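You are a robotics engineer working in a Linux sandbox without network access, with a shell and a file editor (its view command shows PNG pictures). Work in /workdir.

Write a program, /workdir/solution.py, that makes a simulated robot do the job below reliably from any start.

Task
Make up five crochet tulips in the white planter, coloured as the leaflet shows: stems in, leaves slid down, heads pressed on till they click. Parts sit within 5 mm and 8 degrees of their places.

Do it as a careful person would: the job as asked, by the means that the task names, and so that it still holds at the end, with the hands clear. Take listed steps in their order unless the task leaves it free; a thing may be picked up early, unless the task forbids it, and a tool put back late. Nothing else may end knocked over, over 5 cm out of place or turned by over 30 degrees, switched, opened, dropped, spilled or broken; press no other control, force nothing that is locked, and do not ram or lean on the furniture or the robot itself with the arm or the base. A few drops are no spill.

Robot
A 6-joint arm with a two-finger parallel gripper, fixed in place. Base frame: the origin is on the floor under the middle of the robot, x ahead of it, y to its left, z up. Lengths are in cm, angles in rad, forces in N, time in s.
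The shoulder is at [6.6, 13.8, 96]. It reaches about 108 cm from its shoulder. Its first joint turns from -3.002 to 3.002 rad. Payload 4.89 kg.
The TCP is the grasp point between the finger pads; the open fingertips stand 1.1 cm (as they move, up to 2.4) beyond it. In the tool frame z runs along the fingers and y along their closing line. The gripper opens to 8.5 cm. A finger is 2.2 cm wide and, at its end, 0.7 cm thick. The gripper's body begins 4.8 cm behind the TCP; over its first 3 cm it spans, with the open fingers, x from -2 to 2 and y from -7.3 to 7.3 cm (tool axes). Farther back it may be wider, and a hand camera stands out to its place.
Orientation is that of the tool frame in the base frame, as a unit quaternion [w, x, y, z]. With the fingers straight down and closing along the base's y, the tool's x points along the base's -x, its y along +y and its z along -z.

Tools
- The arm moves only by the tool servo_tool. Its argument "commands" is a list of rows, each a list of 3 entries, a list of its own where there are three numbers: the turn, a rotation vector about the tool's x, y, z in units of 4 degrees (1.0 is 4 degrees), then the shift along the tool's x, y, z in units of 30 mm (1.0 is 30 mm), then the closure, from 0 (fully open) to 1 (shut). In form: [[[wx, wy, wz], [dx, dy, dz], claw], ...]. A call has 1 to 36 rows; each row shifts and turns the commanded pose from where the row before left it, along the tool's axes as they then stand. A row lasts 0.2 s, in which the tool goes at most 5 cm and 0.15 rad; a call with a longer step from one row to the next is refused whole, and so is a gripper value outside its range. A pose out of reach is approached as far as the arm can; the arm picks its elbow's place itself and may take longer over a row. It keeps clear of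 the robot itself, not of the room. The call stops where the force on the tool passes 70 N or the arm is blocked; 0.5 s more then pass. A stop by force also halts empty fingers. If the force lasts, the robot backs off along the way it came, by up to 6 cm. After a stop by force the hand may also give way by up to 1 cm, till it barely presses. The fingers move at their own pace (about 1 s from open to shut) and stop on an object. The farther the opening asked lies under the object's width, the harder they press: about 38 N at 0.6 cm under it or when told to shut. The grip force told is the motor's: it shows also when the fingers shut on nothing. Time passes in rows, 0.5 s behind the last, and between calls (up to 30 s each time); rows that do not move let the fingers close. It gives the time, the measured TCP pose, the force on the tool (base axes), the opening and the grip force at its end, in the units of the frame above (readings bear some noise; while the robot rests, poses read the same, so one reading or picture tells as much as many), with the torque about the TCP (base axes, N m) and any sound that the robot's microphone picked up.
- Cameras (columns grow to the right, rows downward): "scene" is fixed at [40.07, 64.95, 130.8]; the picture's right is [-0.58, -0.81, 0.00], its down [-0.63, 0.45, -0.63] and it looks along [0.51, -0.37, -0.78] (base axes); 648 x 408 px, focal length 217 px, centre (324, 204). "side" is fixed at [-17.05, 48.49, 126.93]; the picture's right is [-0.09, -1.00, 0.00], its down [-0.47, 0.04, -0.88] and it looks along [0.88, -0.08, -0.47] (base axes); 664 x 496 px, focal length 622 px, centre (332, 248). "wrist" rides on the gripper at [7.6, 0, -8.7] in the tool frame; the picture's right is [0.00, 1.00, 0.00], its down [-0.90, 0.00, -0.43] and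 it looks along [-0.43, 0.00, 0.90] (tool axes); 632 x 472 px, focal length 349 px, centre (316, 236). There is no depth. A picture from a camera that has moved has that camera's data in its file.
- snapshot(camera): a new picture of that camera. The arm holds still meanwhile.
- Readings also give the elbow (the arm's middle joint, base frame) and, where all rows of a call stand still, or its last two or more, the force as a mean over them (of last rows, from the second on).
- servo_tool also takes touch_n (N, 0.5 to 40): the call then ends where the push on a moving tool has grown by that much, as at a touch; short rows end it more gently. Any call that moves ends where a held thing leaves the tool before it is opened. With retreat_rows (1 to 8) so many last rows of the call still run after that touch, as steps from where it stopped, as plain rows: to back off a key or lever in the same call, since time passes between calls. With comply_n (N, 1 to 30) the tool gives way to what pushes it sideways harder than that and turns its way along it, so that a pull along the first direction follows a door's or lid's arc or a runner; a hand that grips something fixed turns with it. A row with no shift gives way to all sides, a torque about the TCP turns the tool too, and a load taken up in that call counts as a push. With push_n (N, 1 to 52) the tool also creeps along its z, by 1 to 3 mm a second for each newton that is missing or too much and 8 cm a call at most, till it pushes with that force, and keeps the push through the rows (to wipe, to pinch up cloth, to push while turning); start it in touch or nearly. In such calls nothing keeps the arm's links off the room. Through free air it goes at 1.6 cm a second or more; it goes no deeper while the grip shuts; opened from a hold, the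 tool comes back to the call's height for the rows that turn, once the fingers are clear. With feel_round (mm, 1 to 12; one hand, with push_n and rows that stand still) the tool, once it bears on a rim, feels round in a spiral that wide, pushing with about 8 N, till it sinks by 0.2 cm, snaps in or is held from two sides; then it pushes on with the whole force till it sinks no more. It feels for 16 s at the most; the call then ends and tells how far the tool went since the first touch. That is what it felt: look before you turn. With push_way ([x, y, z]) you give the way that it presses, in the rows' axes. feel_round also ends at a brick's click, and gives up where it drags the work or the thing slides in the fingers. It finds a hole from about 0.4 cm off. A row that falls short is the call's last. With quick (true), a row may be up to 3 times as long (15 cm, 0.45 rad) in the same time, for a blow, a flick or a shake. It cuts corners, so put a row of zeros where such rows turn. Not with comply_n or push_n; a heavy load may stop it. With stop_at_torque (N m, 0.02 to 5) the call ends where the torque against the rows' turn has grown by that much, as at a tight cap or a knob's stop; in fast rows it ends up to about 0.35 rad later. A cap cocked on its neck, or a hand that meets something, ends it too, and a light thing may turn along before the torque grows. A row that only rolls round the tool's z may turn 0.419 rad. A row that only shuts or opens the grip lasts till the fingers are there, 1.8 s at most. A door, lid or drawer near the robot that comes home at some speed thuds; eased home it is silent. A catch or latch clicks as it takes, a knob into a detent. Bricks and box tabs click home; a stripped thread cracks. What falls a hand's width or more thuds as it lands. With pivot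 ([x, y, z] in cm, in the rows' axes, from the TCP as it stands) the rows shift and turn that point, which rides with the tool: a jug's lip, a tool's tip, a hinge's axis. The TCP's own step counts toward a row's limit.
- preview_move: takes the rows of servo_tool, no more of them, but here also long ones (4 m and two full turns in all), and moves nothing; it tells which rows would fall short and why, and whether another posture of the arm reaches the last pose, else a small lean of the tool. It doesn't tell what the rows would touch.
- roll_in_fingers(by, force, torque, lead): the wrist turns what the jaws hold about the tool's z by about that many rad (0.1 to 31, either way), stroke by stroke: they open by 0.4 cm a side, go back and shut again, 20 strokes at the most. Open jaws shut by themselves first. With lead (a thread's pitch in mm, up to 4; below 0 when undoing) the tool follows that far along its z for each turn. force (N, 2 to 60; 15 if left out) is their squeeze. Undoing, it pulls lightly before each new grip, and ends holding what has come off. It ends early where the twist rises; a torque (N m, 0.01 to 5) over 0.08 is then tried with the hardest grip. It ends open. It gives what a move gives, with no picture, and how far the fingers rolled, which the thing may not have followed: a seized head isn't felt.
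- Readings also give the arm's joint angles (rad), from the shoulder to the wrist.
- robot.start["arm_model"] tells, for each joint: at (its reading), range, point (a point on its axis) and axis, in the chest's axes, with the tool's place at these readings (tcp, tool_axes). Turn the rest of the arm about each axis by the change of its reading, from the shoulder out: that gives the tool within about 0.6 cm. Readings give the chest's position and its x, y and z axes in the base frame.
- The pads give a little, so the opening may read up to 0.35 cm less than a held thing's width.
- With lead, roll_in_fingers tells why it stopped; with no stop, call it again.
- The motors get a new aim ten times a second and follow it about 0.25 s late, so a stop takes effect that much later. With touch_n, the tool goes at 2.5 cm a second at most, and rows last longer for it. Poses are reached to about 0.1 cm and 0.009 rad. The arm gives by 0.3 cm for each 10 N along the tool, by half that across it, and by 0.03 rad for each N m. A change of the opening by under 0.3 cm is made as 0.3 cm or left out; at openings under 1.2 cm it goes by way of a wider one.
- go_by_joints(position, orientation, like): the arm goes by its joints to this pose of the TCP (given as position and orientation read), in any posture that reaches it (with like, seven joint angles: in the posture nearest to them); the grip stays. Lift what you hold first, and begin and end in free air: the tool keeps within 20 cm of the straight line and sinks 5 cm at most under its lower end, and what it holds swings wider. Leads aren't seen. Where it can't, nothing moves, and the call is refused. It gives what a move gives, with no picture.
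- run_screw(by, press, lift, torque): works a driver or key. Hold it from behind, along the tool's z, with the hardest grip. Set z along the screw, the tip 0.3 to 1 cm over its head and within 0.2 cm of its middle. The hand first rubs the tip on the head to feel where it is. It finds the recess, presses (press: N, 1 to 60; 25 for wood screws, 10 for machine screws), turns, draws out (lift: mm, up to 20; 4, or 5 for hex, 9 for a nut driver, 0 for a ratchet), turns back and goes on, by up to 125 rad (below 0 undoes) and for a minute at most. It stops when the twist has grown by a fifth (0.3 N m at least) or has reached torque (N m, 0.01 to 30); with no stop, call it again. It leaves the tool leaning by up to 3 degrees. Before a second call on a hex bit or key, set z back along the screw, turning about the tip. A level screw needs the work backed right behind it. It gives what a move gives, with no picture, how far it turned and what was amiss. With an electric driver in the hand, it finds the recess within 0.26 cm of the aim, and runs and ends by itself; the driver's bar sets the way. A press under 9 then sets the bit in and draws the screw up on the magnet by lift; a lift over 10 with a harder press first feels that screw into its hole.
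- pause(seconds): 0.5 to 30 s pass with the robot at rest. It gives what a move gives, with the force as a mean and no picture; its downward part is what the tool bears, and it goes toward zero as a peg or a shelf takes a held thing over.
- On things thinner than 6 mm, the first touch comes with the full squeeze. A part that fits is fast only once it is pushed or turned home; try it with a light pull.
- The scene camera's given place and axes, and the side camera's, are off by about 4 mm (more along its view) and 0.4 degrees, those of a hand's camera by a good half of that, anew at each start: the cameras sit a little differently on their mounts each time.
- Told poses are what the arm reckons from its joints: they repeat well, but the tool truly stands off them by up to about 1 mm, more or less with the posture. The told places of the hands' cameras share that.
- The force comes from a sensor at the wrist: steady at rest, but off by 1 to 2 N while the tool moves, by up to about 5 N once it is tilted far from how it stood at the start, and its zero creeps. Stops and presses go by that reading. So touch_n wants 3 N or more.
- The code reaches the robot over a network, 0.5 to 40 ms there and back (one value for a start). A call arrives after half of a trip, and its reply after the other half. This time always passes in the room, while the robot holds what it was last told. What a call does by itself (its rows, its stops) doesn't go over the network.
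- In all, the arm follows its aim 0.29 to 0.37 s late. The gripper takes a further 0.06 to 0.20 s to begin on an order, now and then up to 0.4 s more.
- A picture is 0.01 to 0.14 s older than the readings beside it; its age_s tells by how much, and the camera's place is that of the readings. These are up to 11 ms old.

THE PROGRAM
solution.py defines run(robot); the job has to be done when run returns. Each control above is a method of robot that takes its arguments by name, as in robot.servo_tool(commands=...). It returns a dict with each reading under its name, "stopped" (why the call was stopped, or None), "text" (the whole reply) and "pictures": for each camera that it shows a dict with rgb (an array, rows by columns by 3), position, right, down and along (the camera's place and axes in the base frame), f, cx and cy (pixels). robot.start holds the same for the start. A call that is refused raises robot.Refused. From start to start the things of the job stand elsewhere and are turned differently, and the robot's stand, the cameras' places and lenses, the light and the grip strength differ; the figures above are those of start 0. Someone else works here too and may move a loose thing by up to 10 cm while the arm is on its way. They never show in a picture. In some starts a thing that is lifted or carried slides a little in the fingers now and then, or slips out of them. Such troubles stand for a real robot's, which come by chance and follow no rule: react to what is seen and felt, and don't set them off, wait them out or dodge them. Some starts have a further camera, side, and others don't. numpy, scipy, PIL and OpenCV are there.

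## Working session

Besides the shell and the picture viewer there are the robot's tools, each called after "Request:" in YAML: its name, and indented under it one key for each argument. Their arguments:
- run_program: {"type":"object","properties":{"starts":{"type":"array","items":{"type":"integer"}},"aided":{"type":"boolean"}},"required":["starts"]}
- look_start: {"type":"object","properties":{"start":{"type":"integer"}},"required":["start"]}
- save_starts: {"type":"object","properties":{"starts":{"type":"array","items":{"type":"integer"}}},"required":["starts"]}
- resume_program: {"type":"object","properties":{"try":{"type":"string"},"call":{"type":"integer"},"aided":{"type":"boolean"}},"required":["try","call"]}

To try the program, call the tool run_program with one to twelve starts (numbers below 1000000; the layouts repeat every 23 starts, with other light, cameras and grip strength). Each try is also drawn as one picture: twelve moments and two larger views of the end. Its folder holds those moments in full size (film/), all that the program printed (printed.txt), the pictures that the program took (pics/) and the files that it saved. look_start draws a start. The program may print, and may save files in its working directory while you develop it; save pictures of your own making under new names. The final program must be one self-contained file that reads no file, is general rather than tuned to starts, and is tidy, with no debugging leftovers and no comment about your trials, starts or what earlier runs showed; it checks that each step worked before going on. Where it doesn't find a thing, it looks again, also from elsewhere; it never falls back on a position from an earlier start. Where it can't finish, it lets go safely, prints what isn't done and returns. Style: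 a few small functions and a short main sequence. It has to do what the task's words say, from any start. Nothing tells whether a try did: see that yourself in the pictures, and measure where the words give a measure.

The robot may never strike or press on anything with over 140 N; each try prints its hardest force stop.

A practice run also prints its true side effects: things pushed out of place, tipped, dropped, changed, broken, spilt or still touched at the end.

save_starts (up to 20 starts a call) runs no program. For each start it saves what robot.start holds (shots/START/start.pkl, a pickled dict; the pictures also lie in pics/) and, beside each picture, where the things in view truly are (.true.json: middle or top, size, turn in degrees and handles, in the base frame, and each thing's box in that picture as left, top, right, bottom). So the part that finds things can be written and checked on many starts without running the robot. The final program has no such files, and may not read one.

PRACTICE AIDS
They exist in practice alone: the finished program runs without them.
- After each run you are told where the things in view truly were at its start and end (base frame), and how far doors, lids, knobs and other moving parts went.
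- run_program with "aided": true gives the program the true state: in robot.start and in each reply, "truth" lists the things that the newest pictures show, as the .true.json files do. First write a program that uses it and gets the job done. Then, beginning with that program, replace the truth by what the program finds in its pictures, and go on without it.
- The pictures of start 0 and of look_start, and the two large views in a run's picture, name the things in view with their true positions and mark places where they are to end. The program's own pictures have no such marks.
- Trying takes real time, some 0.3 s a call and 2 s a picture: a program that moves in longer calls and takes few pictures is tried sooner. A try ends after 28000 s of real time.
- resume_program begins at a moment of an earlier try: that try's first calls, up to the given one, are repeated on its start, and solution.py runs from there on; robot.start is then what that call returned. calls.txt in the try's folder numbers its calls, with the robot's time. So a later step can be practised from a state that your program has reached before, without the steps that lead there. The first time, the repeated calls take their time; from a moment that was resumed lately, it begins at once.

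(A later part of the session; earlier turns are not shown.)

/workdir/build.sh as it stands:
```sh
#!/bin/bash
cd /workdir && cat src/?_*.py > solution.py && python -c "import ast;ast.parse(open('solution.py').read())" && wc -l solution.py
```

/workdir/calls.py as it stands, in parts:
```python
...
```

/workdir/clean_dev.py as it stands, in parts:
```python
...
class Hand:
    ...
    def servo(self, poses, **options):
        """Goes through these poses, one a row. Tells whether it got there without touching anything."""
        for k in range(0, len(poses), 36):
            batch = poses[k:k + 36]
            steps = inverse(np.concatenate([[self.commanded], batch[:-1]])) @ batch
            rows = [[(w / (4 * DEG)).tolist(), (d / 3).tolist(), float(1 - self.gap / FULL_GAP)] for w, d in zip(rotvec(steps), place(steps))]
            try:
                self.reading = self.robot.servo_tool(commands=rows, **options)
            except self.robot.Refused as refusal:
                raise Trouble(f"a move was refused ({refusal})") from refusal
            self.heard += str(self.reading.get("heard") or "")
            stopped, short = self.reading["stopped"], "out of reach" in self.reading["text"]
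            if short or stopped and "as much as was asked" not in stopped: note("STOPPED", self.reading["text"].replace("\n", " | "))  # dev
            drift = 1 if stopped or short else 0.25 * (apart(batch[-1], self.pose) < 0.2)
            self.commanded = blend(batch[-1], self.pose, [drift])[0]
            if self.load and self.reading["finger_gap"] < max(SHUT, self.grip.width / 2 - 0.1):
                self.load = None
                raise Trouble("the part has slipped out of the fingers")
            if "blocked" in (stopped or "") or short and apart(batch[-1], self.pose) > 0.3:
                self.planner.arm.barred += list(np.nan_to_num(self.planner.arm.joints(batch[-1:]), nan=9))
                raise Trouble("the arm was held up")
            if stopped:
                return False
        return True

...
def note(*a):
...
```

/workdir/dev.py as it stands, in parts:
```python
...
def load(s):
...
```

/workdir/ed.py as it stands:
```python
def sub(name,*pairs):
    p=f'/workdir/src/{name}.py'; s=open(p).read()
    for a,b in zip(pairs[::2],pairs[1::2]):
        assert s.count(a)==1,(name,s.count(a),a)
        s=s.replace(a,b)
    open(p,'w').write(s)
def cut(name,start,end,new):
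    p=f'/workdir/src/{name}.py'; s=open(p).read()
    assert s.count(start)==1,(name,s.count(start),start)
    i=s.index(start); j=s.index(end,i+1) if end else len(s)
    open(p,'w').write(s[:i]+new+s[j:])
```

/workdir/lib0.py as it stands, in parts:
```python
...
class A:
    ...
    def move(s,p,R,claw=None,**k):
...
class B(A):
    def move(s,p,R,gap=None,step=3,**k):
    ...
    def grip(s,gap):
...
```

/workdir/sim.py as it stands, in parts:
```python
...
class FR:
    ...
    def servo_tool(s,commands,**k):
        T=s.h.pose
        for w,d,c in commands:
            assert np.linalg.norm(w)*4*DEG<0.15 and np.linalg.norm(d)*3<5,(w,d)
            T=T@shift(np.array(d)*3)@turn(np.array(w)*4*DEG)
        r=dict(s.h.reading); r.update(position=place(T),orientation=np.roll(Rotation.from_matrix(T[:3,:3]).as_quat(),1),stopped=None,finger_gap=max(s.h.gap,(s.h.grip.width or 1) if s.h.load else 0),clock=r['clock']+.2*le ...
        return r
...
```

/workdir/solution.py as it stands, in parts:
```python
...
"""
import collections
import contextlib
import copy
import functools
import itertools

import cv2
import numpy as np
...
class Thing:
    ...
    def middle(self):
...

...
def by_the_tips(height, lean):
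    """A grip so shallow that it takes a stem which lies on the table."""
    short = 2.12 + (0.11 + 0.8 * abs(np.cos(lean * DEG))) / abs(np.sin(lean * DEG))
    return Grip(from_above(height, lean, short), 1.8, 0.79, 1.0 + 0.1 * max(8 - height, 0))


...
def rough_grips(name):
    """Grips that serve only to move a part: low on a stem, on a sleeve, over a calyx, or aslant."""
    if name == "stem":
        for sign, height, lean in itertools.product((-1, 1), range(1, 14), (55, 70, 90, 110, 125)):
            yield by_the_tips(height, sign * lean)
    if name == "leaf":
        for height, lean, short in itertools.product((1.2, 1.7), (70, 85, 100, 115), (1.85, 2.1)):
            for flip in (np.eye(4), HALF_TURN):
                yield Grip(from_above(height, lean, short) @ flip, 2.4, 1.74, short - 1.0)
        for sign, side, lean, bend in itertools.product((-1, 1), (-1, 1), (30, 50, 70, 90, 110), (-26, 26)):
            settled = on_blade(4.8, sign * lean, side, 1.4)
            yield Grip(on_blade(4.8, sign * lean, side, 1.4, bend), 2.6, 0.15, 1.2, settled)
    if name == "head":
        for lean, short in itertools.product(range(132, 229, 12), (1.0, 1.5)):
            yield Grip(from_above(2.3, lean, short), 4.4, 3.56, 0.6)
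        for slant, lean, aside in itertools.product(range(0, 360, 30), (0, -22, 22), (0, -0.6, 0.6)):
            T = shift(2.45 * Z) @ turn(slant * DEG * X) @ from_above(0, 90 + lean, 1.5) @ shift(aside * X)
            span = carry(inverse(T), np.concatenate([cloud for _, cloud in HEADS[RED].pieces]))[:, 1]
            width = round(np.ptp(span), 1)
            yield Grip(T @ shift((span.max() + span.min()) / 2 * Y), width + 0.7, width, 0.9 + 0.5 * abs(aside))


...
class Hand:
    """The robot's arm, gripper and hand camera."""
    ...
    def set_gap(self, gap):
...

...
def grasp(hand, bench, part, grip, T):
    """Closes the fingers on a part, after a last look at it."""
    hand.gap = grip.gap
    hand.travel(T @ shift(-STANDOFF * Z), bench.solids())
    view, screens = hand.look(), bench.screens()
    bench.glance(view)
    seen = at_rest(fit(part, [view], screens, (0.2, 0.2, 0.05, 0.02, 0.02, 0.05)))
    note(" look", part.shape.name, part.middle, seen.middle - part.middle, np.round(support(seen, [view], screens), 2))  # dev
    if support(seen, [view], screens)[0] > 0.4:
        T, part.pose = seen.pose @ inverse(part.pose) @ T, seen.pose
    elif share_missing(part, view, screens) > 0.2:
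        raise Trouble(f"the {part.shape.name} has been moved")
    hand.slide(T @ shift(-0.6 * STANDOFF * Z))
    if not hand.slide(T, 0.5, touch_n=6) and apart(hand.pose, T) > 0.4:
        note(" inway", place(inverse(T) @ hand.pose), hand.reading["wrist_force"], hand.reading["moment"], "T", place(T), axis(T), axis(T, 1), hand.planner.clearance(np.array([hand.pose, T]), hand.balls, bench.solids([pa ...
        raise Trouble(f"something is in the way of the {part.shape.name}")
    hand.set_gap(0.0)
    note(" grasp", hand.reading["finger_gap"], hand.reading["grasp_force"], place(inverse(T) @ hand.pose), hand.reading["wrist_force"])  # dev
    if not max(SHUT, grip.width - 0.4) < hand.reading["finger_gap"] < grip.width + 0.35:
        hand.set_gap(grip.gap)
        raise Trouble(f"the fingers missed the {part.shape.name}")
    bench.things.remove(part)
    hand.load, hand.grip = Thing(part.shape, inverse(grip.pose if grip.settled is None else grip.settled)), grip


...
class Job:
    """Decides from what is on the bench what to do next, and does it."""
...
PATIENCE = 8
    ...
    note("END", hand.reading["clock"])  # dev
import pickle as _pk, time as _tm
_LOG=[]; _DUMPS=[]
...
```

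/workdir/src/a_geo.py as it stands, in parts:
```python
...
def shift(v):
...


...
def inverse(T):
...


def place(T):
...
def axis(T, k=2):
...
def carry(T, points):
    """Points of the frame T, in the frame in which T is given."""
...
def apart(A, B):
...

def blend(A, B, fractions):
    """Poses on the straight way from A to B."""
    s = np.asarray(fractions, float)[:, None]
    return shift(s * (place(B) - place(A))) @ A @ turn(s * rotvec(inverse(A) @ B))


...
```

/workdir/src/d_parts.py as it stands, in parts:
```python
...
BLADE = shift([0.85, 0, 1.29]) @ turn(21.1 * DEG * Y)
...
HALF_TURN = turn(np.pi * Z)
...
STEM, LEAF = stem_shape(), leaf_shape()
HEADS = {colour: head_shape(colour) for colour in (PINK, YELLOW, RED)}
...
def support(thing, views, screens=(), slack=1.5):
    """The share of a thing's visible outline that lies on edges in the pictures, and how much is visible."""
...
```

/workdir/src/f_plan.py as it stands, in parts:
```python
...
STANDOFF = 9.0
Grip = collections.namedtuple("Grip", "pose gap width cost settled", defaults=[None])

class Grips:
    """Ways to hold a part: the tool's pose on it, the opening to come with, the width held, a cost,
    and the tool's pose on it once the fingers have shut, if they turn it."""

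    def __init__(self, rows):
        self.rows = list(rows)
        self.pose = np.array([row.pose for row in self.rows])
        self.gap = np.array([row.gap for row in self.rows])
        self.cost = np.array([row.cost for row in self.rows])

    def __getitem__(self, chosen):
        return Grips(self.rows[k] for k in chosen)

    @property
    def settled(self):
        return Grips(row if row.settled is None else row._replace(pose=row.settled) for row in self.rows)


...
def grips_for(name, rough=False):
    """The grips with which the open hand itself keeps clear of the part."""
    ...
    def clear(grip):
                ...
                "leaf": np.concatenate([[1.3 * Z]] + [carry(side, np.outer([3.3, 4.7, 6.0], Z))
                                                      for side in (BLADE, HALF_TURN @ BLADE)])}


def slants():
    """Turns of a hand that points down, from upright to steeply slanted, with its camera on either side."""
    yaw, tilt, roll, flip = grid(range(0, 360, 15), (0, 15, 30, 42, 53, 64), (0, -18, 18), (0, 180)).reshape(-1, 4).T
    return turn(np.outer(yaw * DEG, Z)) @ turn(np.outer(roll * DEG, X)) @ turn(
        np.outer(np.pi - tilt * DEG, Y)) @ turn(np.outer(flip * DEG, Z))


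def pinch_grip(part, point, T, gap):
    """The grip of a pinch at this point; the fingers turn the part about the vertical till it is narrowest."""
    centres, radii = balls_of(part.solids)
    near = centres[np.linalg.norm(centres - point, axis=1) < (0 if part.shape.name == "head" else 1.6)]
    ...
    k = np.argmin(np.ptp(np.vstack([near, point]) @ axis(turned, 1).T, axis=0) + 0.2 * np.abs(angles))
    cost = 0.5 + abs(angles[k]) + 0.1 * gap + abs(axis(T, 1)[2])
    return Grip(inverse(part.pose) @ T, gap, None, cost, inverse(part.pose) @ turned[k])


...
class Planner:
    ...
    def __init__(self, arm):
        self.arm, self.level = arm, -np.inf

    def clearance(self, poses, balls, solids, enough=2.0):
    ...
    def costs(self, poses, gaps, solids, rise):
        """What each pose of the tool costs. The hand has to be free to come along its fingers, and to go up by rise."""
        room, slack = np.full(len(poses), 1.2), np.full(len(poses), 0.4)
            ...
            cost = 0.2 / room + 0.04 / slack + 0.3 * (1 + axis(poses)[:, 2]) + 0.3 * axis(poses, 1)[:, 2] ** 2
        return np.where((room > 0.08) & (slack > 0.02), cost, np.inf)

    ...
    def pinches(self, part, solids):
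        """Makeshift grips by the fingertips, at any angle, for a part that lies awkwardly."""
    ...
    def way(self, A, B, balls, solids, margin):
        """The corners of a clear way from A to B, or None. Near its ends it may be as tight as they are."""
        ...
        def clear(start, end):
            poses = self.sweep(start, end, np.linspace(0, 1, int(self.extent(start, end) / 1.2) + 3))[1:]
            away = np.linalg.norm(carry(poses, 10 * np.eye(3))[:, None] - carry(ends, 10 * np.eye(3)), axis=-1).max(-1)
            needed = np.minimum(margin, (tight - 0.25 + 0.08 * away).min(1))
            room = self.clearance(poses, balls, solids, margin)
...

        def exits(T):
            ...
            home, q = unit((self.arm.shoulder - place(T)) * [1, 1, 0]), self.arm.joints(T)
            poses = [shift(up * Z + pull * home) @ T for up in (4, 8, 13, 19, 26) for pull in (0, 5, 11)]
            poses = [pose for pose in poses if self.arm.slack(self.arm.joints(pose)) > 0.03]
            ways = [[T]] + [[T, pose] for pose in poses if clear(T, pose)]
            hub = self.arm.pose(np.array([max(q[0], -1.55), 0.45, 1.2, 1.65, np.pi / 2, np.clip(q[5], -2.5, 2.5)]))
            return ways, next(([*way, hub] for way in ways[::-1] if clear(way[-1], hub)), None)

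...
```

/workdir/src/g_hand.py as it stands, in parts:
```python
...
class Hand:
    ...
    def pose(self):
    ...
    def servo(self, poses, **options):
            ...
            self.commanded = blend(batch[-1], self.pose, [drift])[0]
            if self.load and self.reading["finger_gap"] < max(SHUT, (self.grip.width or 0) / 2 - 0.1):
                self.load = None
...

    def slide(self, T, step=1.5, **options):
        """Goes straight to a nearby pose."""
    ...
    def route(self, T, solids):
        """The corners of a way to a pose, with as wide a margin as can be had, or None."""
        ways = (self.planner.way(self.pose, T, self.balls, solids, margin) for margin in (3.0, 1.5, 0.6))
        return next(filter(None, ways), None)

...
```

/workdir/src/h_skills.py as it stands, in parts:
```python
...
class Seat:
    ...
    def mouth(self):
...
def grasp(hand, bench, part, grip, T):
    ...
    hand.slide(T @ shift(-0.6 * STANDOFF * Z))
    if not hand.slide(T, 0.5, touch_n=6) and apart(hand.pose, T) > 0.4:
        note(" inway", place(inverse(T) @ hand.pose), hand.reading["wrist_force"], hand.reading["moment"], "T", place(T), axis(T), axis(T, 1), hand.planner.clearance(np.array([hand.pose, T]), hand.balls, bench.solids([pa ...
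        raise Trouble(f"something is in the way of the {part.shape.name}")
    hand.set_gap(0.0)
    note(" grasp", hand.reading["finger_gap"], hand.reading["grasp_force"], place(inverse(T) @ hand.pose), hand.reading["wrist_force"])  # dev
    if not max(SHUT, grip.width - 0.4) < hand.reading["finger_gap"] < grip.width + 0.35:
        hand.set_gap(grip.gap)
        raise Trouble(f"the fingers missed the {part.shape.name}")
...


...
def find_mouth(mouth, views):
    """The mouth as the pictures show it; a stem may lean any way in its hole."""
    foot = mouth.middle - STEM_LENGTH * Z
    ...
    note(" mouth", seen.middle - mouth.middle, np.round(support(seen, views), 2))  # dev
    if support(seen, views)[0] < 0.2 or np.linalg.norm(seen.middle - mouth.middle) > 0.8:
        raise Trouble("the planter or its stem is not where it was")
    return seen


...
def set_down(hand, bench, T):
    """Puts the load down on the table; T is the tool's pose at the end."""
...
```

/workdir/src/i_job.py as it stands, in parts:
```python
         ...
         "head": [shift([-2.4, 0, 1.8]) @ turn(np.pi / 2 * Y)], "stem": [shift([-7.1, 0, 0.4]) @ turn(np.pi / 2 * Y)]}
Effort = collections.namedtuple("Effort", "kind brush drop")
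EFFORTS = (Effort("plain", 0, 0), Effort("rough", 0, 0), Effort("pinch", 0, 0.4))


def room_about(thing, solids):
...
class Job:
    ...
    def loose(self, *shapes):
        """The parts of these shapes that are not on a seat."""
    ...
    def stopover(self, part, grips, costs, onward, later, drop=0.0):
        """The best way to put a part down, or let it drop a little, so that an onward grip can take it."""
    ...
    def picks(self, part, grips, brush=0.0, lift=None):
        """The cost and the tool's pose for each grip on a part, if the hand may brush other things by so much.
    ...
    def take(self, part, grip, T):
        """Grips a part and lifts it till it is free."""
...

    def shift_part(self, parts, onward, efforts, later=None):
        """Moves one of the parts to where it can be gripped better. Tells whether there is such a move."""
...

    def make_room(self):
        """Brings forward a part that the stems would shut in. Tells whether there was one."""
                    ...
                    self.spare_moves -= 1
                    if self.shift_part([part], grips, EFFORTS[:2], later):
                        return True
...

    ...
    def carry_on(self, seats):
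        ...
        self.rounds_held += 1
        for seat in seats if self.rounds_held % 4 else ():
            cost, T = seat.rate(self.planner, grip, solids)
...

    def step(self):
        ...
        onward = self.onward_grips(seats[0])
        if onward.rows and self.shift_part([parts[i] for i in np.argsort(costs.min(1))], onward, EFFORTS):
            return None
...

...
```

```bash
cd /workdir; export OMP_NUM_THREADS=1 OPENBLAS_NUM_THREADS=1; cat > e1.py <<'EOF'
from ed import *
sub('f_plan',
'''Grip = collections.namedtuple("Grip", "pose gap width cost settled", defaults=[None])''',
'''Grip = collections.namedtuple("Grip", "pose gap width cost settled wider", defaults=[None, 0.35])''',
'''    """Ways to hold a part: the tool's pose on it, the opening to come with, the width held, a cost,
    and the tool's pose on it once the fingers have shut, if they turn it."""''',
'''    """Ways to hold a part: the tool's pose on it, the opening to come with, the width held, a cost,
    the tool's pose on it once the fingers have shut, if they turn it, and how much wider the hold may be."""''',
'''def slants():''','''THINNEST = {"stem": 0.6, "leaf": 0.15, "head": 2.8}


def slants():''',
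'''(BLADE, HALF_TURN @ BLADE)])}


THINNEST''','''(BLADE, HALF_TURN @ BLADE)])}
THINNEST''',
'''    cost = 0.5 + abs(angles[k]) + 0.1 * gap + abs(axis(T, 1)[2])
    return Grip(inverse(part.pose) @ T, gap, None, cost, inverse(part.pose) @ turned[k])''',
'''    cost, width = 0.5 + abs(angles[k]) + 0.1 * gap + abs(axis(T, 1)[2]), THINNEST[part.shape.name]
    return Grip(inverse(part.pose) @ T, gap, width, cost, inverse(part.pose) @ turned[k], gap - width - 0.2)''',
'''        self.arm, self.level = arm, -np.inf
''','''        self.arm, self.level, self.balked = arm, -np.inf, []
''',
'''        """What each pose of the tool costs. The hand has to be free to come along its fingers, and to go up by rise."""''',
'''        """What each pose of the tool costs; more where a grip has failed before.

        The hand has to be free to come along its fingers, and to go up by rise.
        """''',
'''        return np.where((room > 0.08) & (slack > 0.02), cost, np.inf)''',
'''        cost += sum(1.5 * np.exp(-(unlike(poses, T) / 4) ** 2) for T in self.balked)
        return np.where((room > 0.08) & (slack > 0.02), cost, np.inf)''',
'''            away = np.linalg.norm(carry(poses, 10 * np.eye(3))[:, None] - carry(ends, 10 * np.eye(3)), axis=-1).max(-1)
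            needed = np.minimum(margin, (tight - 0.25 + 0.08 * away).min(1))''',
'''            needed = np.minimum(margin, (tight - 0.25 + 0.08 * unlike(poses[:, None], ends)).min(1))''',
'''            poses = [shift(up * Z + pull * home) @ T for up in (4, 8, 13, 19, 26) for pull in (0, 5, 11)]
''','''            poses = [shift(up * Z + pull * home) @ T for up in (4, 8, 13, 19, 26) for pull in (0, 5, 11)]
            poses += [shift(up * Z) @ T @ shift(-back * Z) for up in (2, 7) for back in (7, 14) if margin < 1]
''',
'''            hub = self.arm.pose(''','''            if margin < 1:
                ways += [[*ways[1], pose] for pose in poses[6:] if len(ways) > 1 and clear(ways[1][-1], pose)]
            hub = self.arm.pose(''')
sub('a_geo','''def blend(A''','''def unlike(A, B):
    """How far apart two poses are, counting their turn as the shift that it makes 10 cm away."""
    return np.linalg.norm(carry(A, 10 * np.eye(3)) - carry(B, 10 * np.eye(3)), axis=-1).max(-1)


def blend(A''')
sub('g_hand','(self.grip.width or 0) / 2','self.grip.width / 2','for margin in (3.0, 1.5, 0.6))','for margin in (3.0, 1.5, 0.6, 0.0))')
sub('h_skills',
'''    if not hand.slide(T, 0.5, touch_n=6) and apart(hand.pose, T) > 0.4:
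''','''    if not hand.slide(T, 0.5, touch_n=6) and apart(hand.pose, T) > 0.4:
        hand.planner.balked.append(T)
''',
'''< grip.width + 0.35:
''','''< grip.width + grip.wider:
        hand.planner.balked.append(T)
''',
'''    if support(seen, views)[0] < 0.2 or np.linalg.norm(seen.middle - mouth.middle) > 0.8:
''','''    share, count = support(seen, views)
    if count <= 8:
        return mouth
    if share < 0.2 or np.linalg.norm(seen.middle - mouth.middle) > 0.8:
''',
'''    """The mouth as the pictures show it; a stem may lean any way in its hole."""''',
'''    """The mouth as the pictures show it, if they do; a stem may lean any way in its hole."""''')
sub('i_job',
'''Effort = collections.namedtuple("Effort", "kind brush drop")
EFFORTS = (Effort("plain", 0, 0), Effort("rough", 0, 0), Effort("pinch", 0, 0.4))
''','',
'self.rounds_held % 4','self.rounds_held % 2')
cut('i_job','    def shift_part(','    def make_room(','''    def grip_sets(self, part):
        """Ever more makeshift grips on a part, each set with how far the part is to drop when it is put down."""
        yield grips_for(part.shape.name), 0.0
        yield grips_for(part.shape.name, True), 0.0
        yield self.planner.pinches(part, self.bench.solids([part])), 0.4

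    def shift_part(self, parts, onward, later=None, tries=3):
        """Moves one of the parts to where it can be gripped better. Tells whether there is such a move."""
        choices = [(part, self.grip_sets(part)) for part in parts]
        for part, sets in choices * tries:
            grips, drop = next(sets)
            if grips.rows:
                costs, poses = self.picks(part, grips)
                cost, k, T = self.stopover(part, grips, costs, onward, later or self.bench.solids([part]), drop)
                if np.isfinite(cost):
                    note("SHIFT", part.shape.name, part.middle, "to", place(T), round(cost, 2), k, "pinch" if drop else "plain" if grips is grips_for(part.shape.name) else "rough", 0, drop)  # dev
                    self.take(part, grips.rows[k], poses[k])
                    set_down(self.hand, self.bench, T)
                    return True
        return False

    def rescue(self, parts, onward):
        """Moves one of the parts that no grip takes to its seat, or else a loose part that is in their way."""
        solids = [body for part in parts for body in part.solids]
        others = [other for other in self.loose(STEM, LEAF, *HEADS.values()) if other not in parts]
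        near = sorted((other for other in others if room_about(other, solids) < 7),
                      key=lambda other: room_about(other, solids))
        return self.shift_part(parts, onward) or self.shift_part(near, None)

''')
sub('i_job','self.shift_part([part], grips, EFFORTS[:2], later)','self.shift_part([part], grips, later, 2)',
'self.shift_part([parts[i] for i in np.argsort(costs.min(1))], onward, EFFORTS)','self.rescue([parts[i] for i in np.argsort(costs.min(1))], onward)')
EOF
python e1.py; sed -i 's/(s.h.grip.width or 1)/s.h.grip.width/' sim.py; time python drops.py "[10,21,28,47,59,67,77,81,112,128,132]" 2
```

```text
ok  21 [5s] stem at [ 2.8 -1.   5.9] dir -38 up -0.00: s3 s2 s1 s0(-60|1.5,0.4)
BAD 10 [7s] stem at [-0.4 -4.6  0.4] dir 1 up 0.00: s1 SHIFT-head(1.2) !!! no grip gets a stem to its place
BAD 47 [1s] head at [ 6.  10.7  1.8] dir 160 up 0.00: !!! no grip gets a head to its place
BAD 59 [1s] head at [10.1  6.6  1.8] dir 128 up -0.00: h4(45|1.1,0.7) !!! no grip gets a head to its place
ok  28 [4s] leaf at [  2.7 -10.6   2.1] dir -10 up 0.31: l1 SHIFT-leaf(4.04ro) l0(20|0.7,1.0)
BAD 67 [2s] head at [2.9 8.7 1.8] dir 171 up -0.00: h0(75|0.9,0.9) !!! no grip gets a head to its place
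BAD 77 [6s] stem at [21.   6.9  0.4] dir 7 up 0.00: s4 s3 s2 s1 !!! no grip gets a stem to its place
BAD 81 [8s] stem at [21.2  2.5  0.4] dir -16 up 0.00: s4 s3 s2 s1 SHIFT-leaf(0.85) !!! no grip gets a stem to its place
BAD 128 [1s] head at [11.   7.4  1.8] dir 45 up 0.00: h4(45|1.1,0.7) !!! no grip gets a head to its place
ok  132 [1s] head at [-7.5  7.7  1.8] dir 166 up -0.00: h0(60|1.8,0.7)
ok  112 [12s] leaf at [18.8 -0.9  1.1] dir -7 up 0.07: l4 l3(30|0.5,1.2) l2 l1(-20|1.5,1.8)^5 SHIFT-leaf(5.0pi) l0(45|1.1,1.2)
real	0m27.246s
user	0m44.966s
sys	0m0.984s
```

```bash
cd /workdir; export OMP_NUM_THREADS=1 OPENBLAS_NUM_THREADS=1; cat runs/026_start309/printed.txt | head -20; tail -3 runs/026_start309/calls.txt; cat runs/027_start309/printed.txt | head -20; tail -3 runs/027_start309/calls.txt; grep -E "PLACE|SHIFT|PRINT|MEND" runs/027_start309/notes.txt; PAT=3 python hook.py 026_start310 01234 1234 -
```

```text
Looking again: the part has slipped out of the fingers
Looking again: no grip gets a leaf to its place
Looking again: no grip gets a leaf to its place
Looking again: no grip gets a leaf to its place
Looking again: no grip gets a leaf to its place
Looking again: no grip gets a leaf to its place
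Looking again: no grip gets a leaf to its place
Looking again: no grip gets a leaf to its place
Looking again: no grip gets a leaf to its place
Not done: the leaf of tulip 1, the head of tulip 3, the head of tulip 2, the head of tulip 4, the head of tulip 1, the head of tulip 5
446 911.9 s snapshot
447 923.2 s servo_tool
448 923.2 s snapshot
Looking again: the part has slipped out of the fingers
Looking again: no grip gets a stem to its place
Looking again: no grip gets a stem to its place
Looking again: no grip gets a stem to its place
Looking again: no grip gets a stem to its place
Looking again: no grip gets a stem to its place
Looking again: no grip gets a stem to its place
Looking again: no grip gets a stem to its place
Looking again: no grip gets a stem to its place
Not done: the stem of tulip 1, the leaf of tulip 1, the leaf of tulip 2, the leaf of tulip 3, the leaf of tulip 4, the leaf of tulip 5, the head of tulip 3, the head of tulip 2, the head of tulip 4, the head of tulip 1, the head of tulip 5
299 641.5 s snapshot
300 649.1 s servo_tool
301 649.1 s snapshot
PLACE stem 4 grip 12 [0.27 0.27 0.  ] t 52.5
PRINT Looking again: the part has slipped out of the fingers
PLACE stem 4 grip 12 [0.29 0.27 0.  ] t 128.8
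PLACE stem 3 grip 12 [0.27 0.27 0.  ] t 174.2
PLACE stem 2 grip 12 [0.27 0.27 0.  ] t 209.9
PLACE stem 1 grip 12 [0.27 0.27 0.  ] t 246.6
PRINT Looking again: no grip gets a stem to its place
PRINT Looking again: no grip gets a stem to its place
PRINT Looking again: no grip gets a stem to its place
PRINT Looking again: no grip gets a stem to its place
PRINT Looking again: no grip gets a stem to its place
PRINT Looking again: no grip gets a stem to its place
PRINT Looking again: no grip gets a stem to its place
PRINT Looking again: no grip gets a stem to its place
PRINT Not done: the stem of tulip 1, the leaf of tulip 1, the leaf of tulip 2, the leaf of tulip 3, the leaf of tulip 4, the leaf of tulip 5, the head of tulip 3, the head of tulip 2, the head of tulip 4, the head of tulip 1, the head of tulip 5
1859 solution.py
```

Request:
resume_program:
  try: "026_start310"
  call: 352

```text
start 310: the program ran to its end; ended at 1221 s after 283 calls; force stops 0; side effects: none; picture: runs/032_start310/film.png
truly, at the start (base frame, cm): white planter middle [50.1, -58.6, 76.7], turned -91.0 degrees; tulip stem middle [45.7, -31.7, 81.5], turned 176.0 degrees; leaf pair middle [31.5, -34.8, 78.1], turned 99.0 degrees; tulip stem middle [45.4, -36.9, 81.5], turned 176.0 degrees; leaf pair middle [57.4, -58.1, 78.1], turned -100.0 degrees; tulip stem middle [50.9, -32.1, 81.5], turned 176.0 degrees; leaf pair middle [31.1, -48.2, 78.1], turned -82.0 degrees; tulip stem middle [50.6, -37.3, 81.5], turned 176.0 degrees; leaf pair middle [35.4, -76.1, 79.5], turned -5.0 degrees; tulip stem middle [55.9, -35.1, 81.5], turned 176.0 degrees; leaf pair middle [40.4, -66.1, 78.1], turned -112.0 degrees; pink tulip head middle [35.9, -27.2, 77.2], turned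 136.0 degrees; yellow tulip head middle [48.3, -76.5, 75.8], turned -155.0 degrees; red tulip head middle [42.7, -24.9, 75.8], turned 87.0 degrees; yellow tulip head middle [44.7, -51.2, 75.8], turned -16.0 degrees; pink tulip head middle [37.5, -44.4, 77.8], turned 180.0 degrees
truly, at the end (base frame, cm): white planter middle [50.1, -58.6, 76.7], turned -91.0 degrees; tulip stem middle [50.3, -53.4, 82.7], turned -111.0 degrees; leaf pair middle [50.0, -63.8, 83.3], turned 177.0 degrees; tulip stem middle [50.4, -48.1, 82.7], turned -128.0 degrees; leaf pair middle [50.3, -53.3, 83.3], turned -2.0 degrees; tulip stem middle [50.1, -63.8, 82.7], turned 172.0 degrees; leaf pair middle [50.2, -58.6, 83.3], turned -3.0 degrees; tulip stem middle [50.1, -58.5, 82.7], turned -150.0 degrees; leaf pair middle [50.4, -48.1, 83.3], turned 0.0 degrees; tulip stem middle [49.9, -69.0, 82.7], turned 167.0 degrees; leaf pair middle [49.9, -68.9, 83.3], turned -2.0 degrees; pink tulip head middle [50.4, -48.2, 91.1], turned 133.0 degrees; yellow tulip head middle [50.3, -53.3, 91.1], turned 115.0 degrees; red tulip head middle [50.1, -58.6, 91.1], turned -126.0 degrees; yellow tulip head middle [50.1, -63.8, 91.1], turned 16.0 degrees; pink tulip head middle [50.0, -68.9, 91.1], turned -117.0 degrees
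Looking again: the part has slipped out of the fingers
```

```bash
cd /workdir; grep -E "PLACE|SHIFT|PRINT|MEND|STOPPED|inway|slid|grasp|STUDY" runs/032_start310/notes.txt | cut -c1-220; export OMP_NUM_THREADS=1 OPENBLAS_NUM_THREADS=1; python calls.py 026_start309 0 400 | tr ' ' '\n' | awk -F'[:@]' '{printf "%s ",$0}' | cut -c1-2500; echo;  python calls.py 027_start309 0 400 | cut -c1-1500
```

```text
STUDY pic 10 19 things; weakest [0.1  0.23 0.36]
SHIFT leaf [ 43.84 -65.21  74.97] to [ 53.21 -25.3   79.6 ] 3.2 10 pinch 0 0.4
 grasp 0.11 22.4 [-0.02 -0.08 -0.05] [-2.7, -0.2, 1.2]
PLACE leaf 0 grip 63 [0.42 0.99 0.08] t 772.7
 grasp 0.07 22.0 [ 0.06  0.05 -0.02] [-0.9, -0.3, -1.0]
STOPPED clock: 785.1 | position: [54.66, -28.59, 87.31] | orientation: [-0.12, 0.709, 0.682, 0.135] | wrist_force: [-1.4, 0.0, -1.2] | moment: [0.05, -0.2, -0.08] | finger_gap: 0.0 | grasp_force: 24.4 | joint angles: [-0
PRINT Looking again: the part has slipped out of the fingers
STUDY pic 24 19 things; weakest [0.09 0.26 0.35]
PLACE leaf 0 grip 63 [0.99 0.99 0.08] t 833.8
 grasp 0.07 22.1 [ 0.04 -0.08 -0.1 ] [-4.4, -0.4, -1.0]
PLACE head 2 grip 9 [0.69 0.44 0.07] t 885.6
 grasp 3.56 30.3 [-0.05  0.   -0.07] [-0.2, 0.0, -1.5]
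PLACE head 3 grip 9 [0.53 0.55 0.07] t 933.4
 grasp 3.49 29.2 [-0.02  0.04 -0.05] [-3.7, -0.9, 1.0]
SHIFT head [ 48.35 -76.45  75.77] to [ 65.61 -26.08  77.24] 2.49 5 plain 0 0.0
 grasp 3.53 29.7 [-0.08  0.02  0.04] [-1.0, 0.2, 3.0]
PLACE head 1 grip 9 [0.51 0.49 0.07] t 1054.1
 grasp 3.46 30.0 [ 0.04 -0.06 -0.04] [-3.6, 0.0, 0.5]
PLACE head 4 grip 14 [0.51 0.34 0.2 ] t 1092.2
 grasp 3.49 29.9 [ 0.23 -0.04 -0.  ] [-0.8, -0.1, -0.1]
MEND head 4 14 0.9024854607104242 t 1131.4
 grasp 3.49 29.5 [ 0.01 -0.03  0.02] [-1.9, 0.2, 3.6]
PLACE head 0 grip 9 [0.65 0.47 0.07] t 1145.8
 grasp 3.56 29.8 [-0.    0.02  0.04] [0.2, 0.3, -0.2]
STUDY pic 63 19 things; weakest [0.39 0.4  0.46]
129 129 0:c2@3 1:c4@8 2:c7@18 3:c10@28 4:c12@31 5:c14@34 6:c16@39 7:c18@42 8:c20@44 9:c22@48 10:c24@53 11:c26@72 12:c33@84 13:c36@87 14:c46@104 15:c48@108 16:c55@122 17:c58@125 18:c68@141 19:c70@145 20:c77@156 21:c80@159 22:c90@176 23:c92@180 24:c99@193 25:c102@196 26:c112@212 27:c114@215 28:c121@226 29:c124@229 30:c134@245 31:c136@250 32:c143@262 33:c146@265 34:c186@322 35:c188@325 36:c195@336 37:c198@339 38:c214@368 39:c216@371 40:c223@382 41:c226@392 42:c229@403 43:c231@406 44:c233@409 45:c235@414 46:c237@417 47:c239@419 48:c241@423 49:c243@427 50:c245@440 51:c252@454 52:c255@457 53:c265@478 54:c267@480 55:c275@499 56:c278@502 57:c291@525 58:c294@536 59:c297@546 60:c300@556 61:c302@559 62:c304@562 63:c306@567 64:c308@570 65:c310@572 66:c312@576 67:c314@581 68:c316@591 69:c319@601 70:c322@612 71:c324@615 72:c326@618 73:c328@623 74:c330@625 75:c332@628 76:c334@632 77:c336@636 78:c338@646 79:c341@656 80:c344@667 81:c346@670 82:c348@673 83:c350@678 84:c352@681 85:c354@683 86:c356@687 87:c358@692 88:c360@701 89:c363@711 90:c366@722 91:c368@725 92:c370@728 93:c372@733 94:c374@736 95:c376@738 96:c378@742 97:c380@746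 98:c382@756 99:c385@766 100:c388@777 101:c390@780 102:c392@783 103:c394@788 104:c396@791 105:c398@793 106:c400@797 107:c402@801 108:c404@811 109:c407@821 110:c410@832 111:c412@835 112:c414@838 113:c416@843 114:c418@846 115:c420@848 116:c422@852 117:c424@856 118:c426@867 119:c429@877 120:c432@887 121:c434@890 122:c436@894 123:c438@898 124:c440@901 125:c442@904 126:c444@907 127:c446@912 128:c448@923 

109 109
0:c2@3 1:c4@8 2:c7@18 3:c10@28 4:c12@31 5:c14@34 6:c16@39 7:c18@42 8:c20@44 9:c22@48 10:c24@52 11:c26@68 12:c33@84 13:c36@94 14:c39@104 15:c41@107 16:c43@110 17:c45@116 18:c47@118 19:c49@121 20:c51@124 21:c53@129 22:c55@138 23:c62@151 24:c65@154 25:c78@174 26:c80@179 27:c87@191 28:c90@194 29:c100@210 30:c102@214 31:c110@227 32:c113@230 33:c123@247 34:c125@250 35:c132@261 36:c135@264 37:c145@280 38:c147@285 39:c150@295 40:c153@306 41:c155@309 42:c157@312 43:c159@317 44:c161@320 45:c163@322 46:c165@326 47:c167@330 48:c169@337 49:c172@347 50:c175@358 51:c177@361 52:c179@364 53:c181@369 54:c183@371 55:c185@374 56:c187@378 57:c189@382 58:c191@389 59:c194@399 60:c197@409 61:c199@412 62:c201@415 63:c203@420 64:c205@423 65:c207@425 66:c209@429 67:c211@434 68:c213@441 69:c216@451 70:c219@461 71:c221@464 72:c223@467 73:c225@472 74:c227@475 75:c229@477 76:c231@481 77:c233@486 78:c235@492 79:c238@502 80:c241@513 81:c243@516 82:c245@519 83:c247@524 84:c249@526 85:c251@529 86:c253@533 87:c255@537 88:c257@544 89:c260@554 90:c263@565 91:c265@568 92:c267@571 93:c269@576 94:c271@579 95:c273@581 96:c275@585 97:c277@589 98:c279@596 99:c282@606 100:c285@617 101:c287@620 102:c289@623 103:c291@628 104:c293@631 105:c295@633 106:c297@637 107:c299@642 108:c301@649
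```

```bash
cd /workdir; export OMP_NUM_THREADS=1 OPENBLAS_NUM_THREADS=1; PAT=3 python hook.py 026_start309 01234 1234 -
```

```text
1859 solution.py
```

Request:
resume_program:
  try: "026_start309"
  call: 294

```text
start 309: the program ran to its end; ended at 1110 s after 276 calls; force stops 0; side effects: none; picture: runs/033_start309/film.png
truly, at the start (base frame, cm): white planter middle [58.6, -55.8, 76.7], turned -89.0 degrees; tulip stem middle [59.2, -31.1, 81.5], turned 175.0 degrees; leaf pair middle [43.1, -49.9, 75.8], turned -2.0 degrees; tulip stem middle [58.7, -36.3, 81.5], turned 175.0 degrees; leaf pair middle [48.4, -83.4, 78.1], turned 179.0 degrees; tulip stem middle [64.4, -31.6, 81.5], turned 175.0 degrees; leaf pair middle [66.3, -58.6, 78.1], turned 80.0 degrees; tulip stem middle [63.9, -36.8, 81.5], turned 175.0 degrees; leaf pair middle [45.2, -63.7, 79.5], turned -44.0 degrees; tulip stem middle [69.3, -34.6, 81.5], turned 175.0 degrees; leaf pair middle [55.4, -74.5, 78.1], turned -21.0 degrees; pink tulip head middle [41.0, -31.4, 75.8], turned -24.0 degrees; yellow tulip head middle [59.4, -23.9, 75.8], turned 177.0 degrees; red tulip head middle [43.6, -20.0, 75.8], turned -148.0 degrees; yellow tulip head middle [49.4, -41.7, 77.2], turned 145.0 degrees; pink tulip head middle [69.4, -49.6, 75.8], turned -35.0 degrees
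truly, at the end (base frame, cm): white planter middle [58.6, -55.8, 76.7], turned -89.0 degrees; tulip stem middle [58.5, -50.6, 82.7], turned 174.0 degrees; leaf pair middle [58.5, -50.6, 83.3], turned -177.0 degrees; tulip stem middle [58.4, -45.4, 82.7], turned -163.0 degrees; leaf pair middle [58.7, -66.3, 83.3], turned 180.0 degrees; tulip stem middle [58.6, -61.0, 82.7], turned 169.0 degrees; leaf pair middle [58.5, -55.9, 83.3], turned -180.0 degrees; tulip stem middle [58.5, -55.9, 82.7], turned -164.0 degrees; leaf pair middle [58.6, -61.0, 83.3], turned 0.0 degrees; tulip stem middle [58.6, -66.2, 82.7], turned 153.0 degrees; leaf pair middle [58.3, -45.4, 83.3], turned -179.0 degrees; pink tulip head middle [58.6, -66.2, 91.1], turned -151.0 degrees; yellow tulip head middle [58.6, -61.0, 91.1], turned -152.0 degrees; red tulip head middle [58.5, -55.9, 91.1], turned 145.0 degrees; yellow tulip head middle [58.5, -50.6, 91.1], turned 132.0 degrees; pink tulip head middle [58.4, -45.4, 91.1], turned 124.0 degrees
Looking again: the fingers missed the leaf
Looking again: the part has slipped out of the fingers
```

```bash
cd /workdir; grep -E "PLACE|SHIFT|PRINT|MEND|STOPPED|inway|slid|grasp|STUDY" runs/033_start309/notes.txt | cut -c1-200; export OMP_NUM_THREADS=1 OPENBLAS_NUM_THREADS=1; PAT=3 python hook.py 027_start309 1234 - -
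```

```text
STUDY pic 10 19 things; weakest [0.16 0.21 0.5 ]
SHIFT leaf [ 57.65 -74.59  75.15] to [ 72.63 -21.6   81.04] 3.17 5 pinch 0 0.4
 grasp 0.0 19.1 [ 0.1  -0.06 -0.11] [0.1, -0.3, 0.7]
PRINT Looking again: the fingers missed the leaf
STUDY pic 21 19 things; weakest [0.16 0.19 0.53]
SHIFT leaf [ 57.54 -73.74  74.96] to [ 74.15 -17.4   76.71] 6.96 35 plain 0 0.0
 grasp 0.09 19.5 [-0.19 -0.07 -0.12] [-0.7, 0.4, 1.3]
PLACE leaf 0 grip 52 [1.54 1.16 0.58] t 713.8
 grasp 0.15 19.9 [-0.03  0.02  0.03] [0.7, -1.1, 0.6]
PLACE head 2 grip 25 [0.97 0.45 0.47] t 754.7
 grasp 3.52 27.0 [-0.07 -0.03 -0.05] [1.4, 0.2, 1.1]
PLACE head 3 grip 9 [0.87 0.65 0.07] t 793.5
 grasp 3.52 26.8 [-0.01 -0.11  0.11] [2.4, -0.6, 3.3]
SHIFT head [ 49.32 -41.63  77.17] to [ 61.08 -21.76  77.16] 2.42 3 plain 0 0.0
 grasp 3.52 26.5 [-0.01 -0.03 -0.01] [0.8, 0.3, 1.5]
STOPPED clock: 868.1 | position: [49.71, -41.23, 81.03] | orientation: [0.002, 0.531, 0.818, -0.221] | wrist_force: [0.4, 0.4, 0.7] | moment: [0.0, 0.01, -0.06] | finger_gap: 0.03 | grasp_force: 1.4 |
PRINT Looking again: the part has slipped out of the fingers
STUDY pic 47 19 things; weakest [0.24 0.37 0.44]
PLACE head 1 grip 7 [0.68 0.54 0.09] t 920.6
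 grasp 3.49 26.7 [ 0.01  0.   -0.  ] [1.2, -0.8, 0.0]
PLACE head 4 grip 9 [0.91 0.92 0.07] t 965.9
 grasp 3.55 26.1 [-0.09 -0.03  0.03] [-0.5, -0.4, 2.1]
PLACE head 0 grip 6 [1.4  0.6  0.04] t 1013.2
 grasp 3.52 26.8 [-0.06 -0.02 -0.17] [-0.2, 0.1, 0.9]
STUDY pic 69 19 things; weakest [0.36 0.39 0.4 ]
1859 solution.py
```

Request:
resume_program:
  try: "027_start309"
  call: 169

```text
start 309: the program ran to its end; ended at 1342 s after 508 calls; force stops 0; side effects: none; picture: runs/034_start309/film.png
truly, at the start (base frame, cm): white planter middle [58.6, -55.8, 76.7], turned -89.0 degrees; tulip stem middle [59.2, -31.1, 81.5], turned 175.0 degrees; leaf pair middle [43.1, -49.9, 75.8], turned -2.0 degrees; tulip stem middle [58.7, -36.3, 81.5], turned 175.0 degrees; leaf pair middle [48.4, -83.4, 78.1], turned 179.0 degrees; tulip stem middle [64.4, -31.6, 81.5], turned 175.0 degrees; leaf pair middle [66.3, -58.6, 78.1], turned 80.0 degrees; tulip stem middle [63.9, -36.8, 81.5], turned 175.0 degrees; leaf pair middle [45.2, -63.7, 79.5], turned -44.0 degrees; tulip stem middle [69.3, -34.6, 81.5], turned 175.0 degrees; leaf pair middle [55.4, -74.5, 78.1], turned -21.0 degrees; pink tulip head middle [41.0, -31.4, 75.8], turned -24.0 degrees; yellow tulip head middle [59.4, -23.9, 75.8], turned 177.0 degrees; red tulip head middle [43.6, -20.0, 75.8], turned -148.0 degrees; yellow tulip head middle [49.4, -41.7, 77.2], turned 145.0 degrees; pink tulip head middle [69.4, -49.6, 75.8], turned -35.0 degrees
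truly, at the end (base frame, cm): white planter middle [58.5, -55.8, 76.7], turned -89.0 degrees; tulip stem middle [58.5, -55.8, 82.7], turned 175.0 degrees; leaf pair middle [58.4, -50.6, 83.3], turned 6.0 degrees; tulip stem middle [58.4, -50.6, 82.7], turned -160.0 degrees; leaf pair middle [58.7, -66.2, 83.3], turned -180.0 degrees; tulip stem middle [58.5, -61.1, 82.7], turned -164.0 degrees; leaf pair middle [58.2, -45.5, 83.3], turned 4.0 degrees; tulip stem middle [58.7, -66.2, 82.7], turned 139.0 degrees; leaf pair middle [58.5, -55.8, 83.3], turned 0.0 degrees; tulip stem middle [58.3, -45.4, 82.7], turned -129.0 degrees; leaf pair middle [58.5, -61.1, 83.3], turned 0.0 degrees; pink tulip head middle [58.7, -66.2, 91.1], turned -144.0 degrees; yellow tulip head middle [58.4, -61.2, 91.1], turned -156.0 degrees; red tulip head middle [58.5, -55.8, 91.1], turned 150.0 degrees; yellow tulip head middle [58.4, -50.6, 91.1], turned -5.0 degrees; pink tulip head middle [58.3, -45.5, 91.1], turned 137.0 degrees
Looking again: the part has slipped out of the fingers
Looking again: the part has slipped out of the fingers
Looking again: the part has slipped out of the fingers
Looking again: the part has shifted in the fingers
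```

```bash
cd /workdir; grep -E "PLACE|SHIFT|PRINT|MEND|STOPPED|inway|slid|STUDY| load" runs/034_start309/notes.txt | cut -c1-200
```

```text
STUDY pic 10 19 things; weakest [0.75 0.76 0.77]
SHIFT stem [ 64.75 -56.01  74.48] to [ 83.27 -15.5   76.55] 10.7 70 rough 0 0.0
 load [ 0.   -0.01  0.07] [-0.   -0.45  0.08] [ 0.77 28.  ]
PLACE stem 0 grip 26 [2.37 0.43 1.  ] t 425.4
STOPPED clock: 447.4 | position: [49.79, -50.84, 91.27] | orientation: [0.49, 0.173, 0.848, -0.101] | wrist_force: [-0.2, -0.5, 2.4] | moment: [0.18, 0.27, 0.06] | finger_gap: 0.0 | grasp_force: 21.2 
PRINT Looking again: the part has slipped out of the fingers
STUDY pic 25 19 things; weakest [0.73 0.73 0.74]
PLACE stem 0 grip 31 [2.25 0.58 1.  ] t 497.7
 load [0.   0.09 0.23] [-0.42 -0.12  1.47] [  0.88 102.  ]
STOPPED clock: 523.0 | position: [55.94, -44.35, 91.29] | orientation: [0.571, 0.155, 0.796, -0.126] | wrist_force: [0.5, -0.7, 2.0] | moment: [0.16, 0.28, 0.02] | finger_gap: 0.0 | grasp_force: 20.1 
PRINT Looking again: the part has slipped out of the fingers
STUDY pic 38 19 things; weakest [0.74 0.77 0.77]
PLACE stem 0 grip 3 [0.76 0.43 0.24] t 573.6
 load [0.1  0.01 0.09] [ 0.01 -1.25  0.02] [  0.95 108.  ]
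PLACE leaf 4 grip 41 [0.45 0.98 0.08] t 635.7
 load [0.08 0.09 0.13] [-3.19 -1.29 -4.25] [  0.96 218.  ]
PLACE leaf 3 grip 1 [0.42 0.96 0.08] t 675.7
 load [-0.07  0.04  0.21] [-0.18  0.72  0.51] [  0.92 127.  ]
PLACE leaf 2 grip 1 [0.48 0.96 0.08] t 715.4
 load [-0.1   0.02  0.12] [0.34 1.04 0.59] [  0.89 125.  ]
PLACE leaf 1 grip 41 [0.6  0.99 0.08] t 754.4
STOPPED clock: 772.6 | position: [66.85, -55.72, 96.69] | orientation: [0.17, 0.965, -0.085, -0.178] | wrist_force: [1.2, 0.3, 0.3] | moment: [-0.02, 0.14, -0.09] | finger_gap: 0.0 | grasp_force: 21.9
PRINT Looking again: the part has slipped out of the fingers
STUDY pic 65 19 things; weakest [0.11 0.38 0.43]
PLACE leaf 1 grip 12 [1.53 1.86 0.58] t 824.6
 load [-0.11  0.    0.09] [-0.29  0.33  0.94] [ 0.92 85.  ]
PLACE leaf 0 grip 13 [1.05 2.19 0.62] t 871.8
 load [ 0.15 -0.    0.03] [ 0.46 -1.53 -0.53] [ 0.82 97.  ]
PRINT Looking again: the part has shifted in the fingers
STUDY pic 82 18 things; weakest [0.1  0.25 0.43]
 load [-0.03 -0.01  0.02] [-0.09 -0.2   0.06] [ 0.82 92.  ]
PLACE head 2 grip 25 [1.08 0.45 0.47] t 1020.5
 load [ 0.22  0.04 -0.18] [ 0.29 -1.02  0.44] [ 0.77 70.  ]
PLACE head 3 grip 9 [0.97 0.6  0.07] t 1079.2
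 load [-0.16  0.04  0.15] [ 0.08 -1.05  0.11] [  0.81 106.  ]
SHIFT head [ 52.59 -40.49  75.8 ] to [ 61.74 -21.78  77.22] 2.48 82 rough 0 0.0
 load [-0.01  0.06  0.02] [-0.68 -0.08  0.75] [ 0.9 68. ]
PLACE head 1 grip 9 [0.53 0.48 0.07] t 1160.7
 load [-0.1   0.02  0.06] [-0.01 -0.75  0.76] [ 0.94 92.  ]
PLACE head 4 grip 9 [0.99 0.88 0.07] t 1198.3
 load [ 0.1   0.03 -0.09] [0.38 0.29 0.3 ] [  0.79 109.  ]
PLACE head 0 grip 7 [1.18 0.54 0.09] t 1245.6
 load [0.13 0.01 0.06] [-0.5  -0.64  1.1 ] [  0.88 108.  ]
STUDY pic 118 19 things; weakest [0.28 0.35 0.4 ]
```

```bash
cd /workdir; export OMP_NUM_THREADS=1 OPENBLAS_NUM_THREADS=1; cat > e2.py <<'EOF'
from ed import *
sub('f_plan',
'''Grip = collections.namedtuple("Grip", "pose gap width cost settled wider", defaults=[None, 0.35])


class Grips:
    """Ways to hold a part: the tool's pose on it, the opening to come with, the width held, a cost,
    the tool's pose on it once the fingers have shut, if they turn it, and how much wider the hold may be."""
''','''

class Grip(typing.NamedTuple):
    """A way to hold a part."""
    pose: np.ndarray  # of the tool on the part
    gap: float  # the opening to come with
    width: float  # the opening once it is held
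    cost: float
    settled: np.ndarray = None  # the tool's pose on the part once the fingers have shut, if they turn it
    wider: float = 0.35  # how much wider the hold may turn out
    sink: float = 0.0  # how far the fingertips feel on down for the table


class Grips:
    """Many grips, to be rated at once."""
''',
'''1.8, 0.79, 1.0 + 0.1 * max(8 - height, 0))''','''1.8, 0.79, 1.0 + 0.1 * max(8 - height, 0), sink=0.35)''',
'''2.4, 1.74, short - 1.0)''','''2.4, 1.74, short - 1.0, sink=0.2)''',
'''turned[k], gap - width - 0.2)''','''turned[k], gap - width - 0.2, 0.3)''')
sub('a_geo','import itertools\n','import itertools\nimport typing\n','import collections\n','')
sub('z_dev','import pickle as _pk,','import collections, pickle as _pk,')
sub('h_skills','''    hand.set_gap(0.0)
''','''    if grip.sink:
        hand.slide(shift(-grip.sink * Z) @ T, 0.06, touch_n=3.5)
    hand.set_gap(0.0)
''')
EOF
python e2.py; cat > drop_hook.py <<'EOF'

_PLAN={'stem':[2],'leaf':[2],'head':[2]}; _SEEN=collections.Counter(); _take=Job.take; _servo=Hand.servo; _ARM=[None]; _RNG=[]
def _take2(self,part,grip,T):
    _take(self,part,grip,T); _SEEN[part.shape.name]+=1
    if not _RNG:
        _RNG.append(np.random.default_rng(int(abs(part.middle[0])*1000)))
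        for k in _PLAN: _PLAN[k]=[int(_RNG[0].integers(2,6))]
    if _SEEN[part.shape.name] in _PLAN[part.shape.name]: _ARM[0]=int(_RNG[0].integers(0,36))
def _servo2(self,poses,**o):
    if _ARM[0] is not None and self.load:
        k=0 if o else _ARM[0]
        if k>=len(poses): _ARM[0]-=len(poses)
        else:
            _ARM[0]=None
            if k: _servo(self,poses[:k],**o)
            note('DROP',self.load.shape.name,place(self.pose@self.load.pose))
            self.robot.servo_tool(commands=[[[0,0,0],[0,0,0],1-(self.reading['finger_gap']+1.0)/8.5]])
            poses=poses[k:]
    return _servo(self,poses,**o)
Job.take=_take2; Hand.servo=_servo2; PATIENCE=4
EOF
./build.sh; cat drop_hook.py >> solution.py
```

```text
1870 solution.py
```

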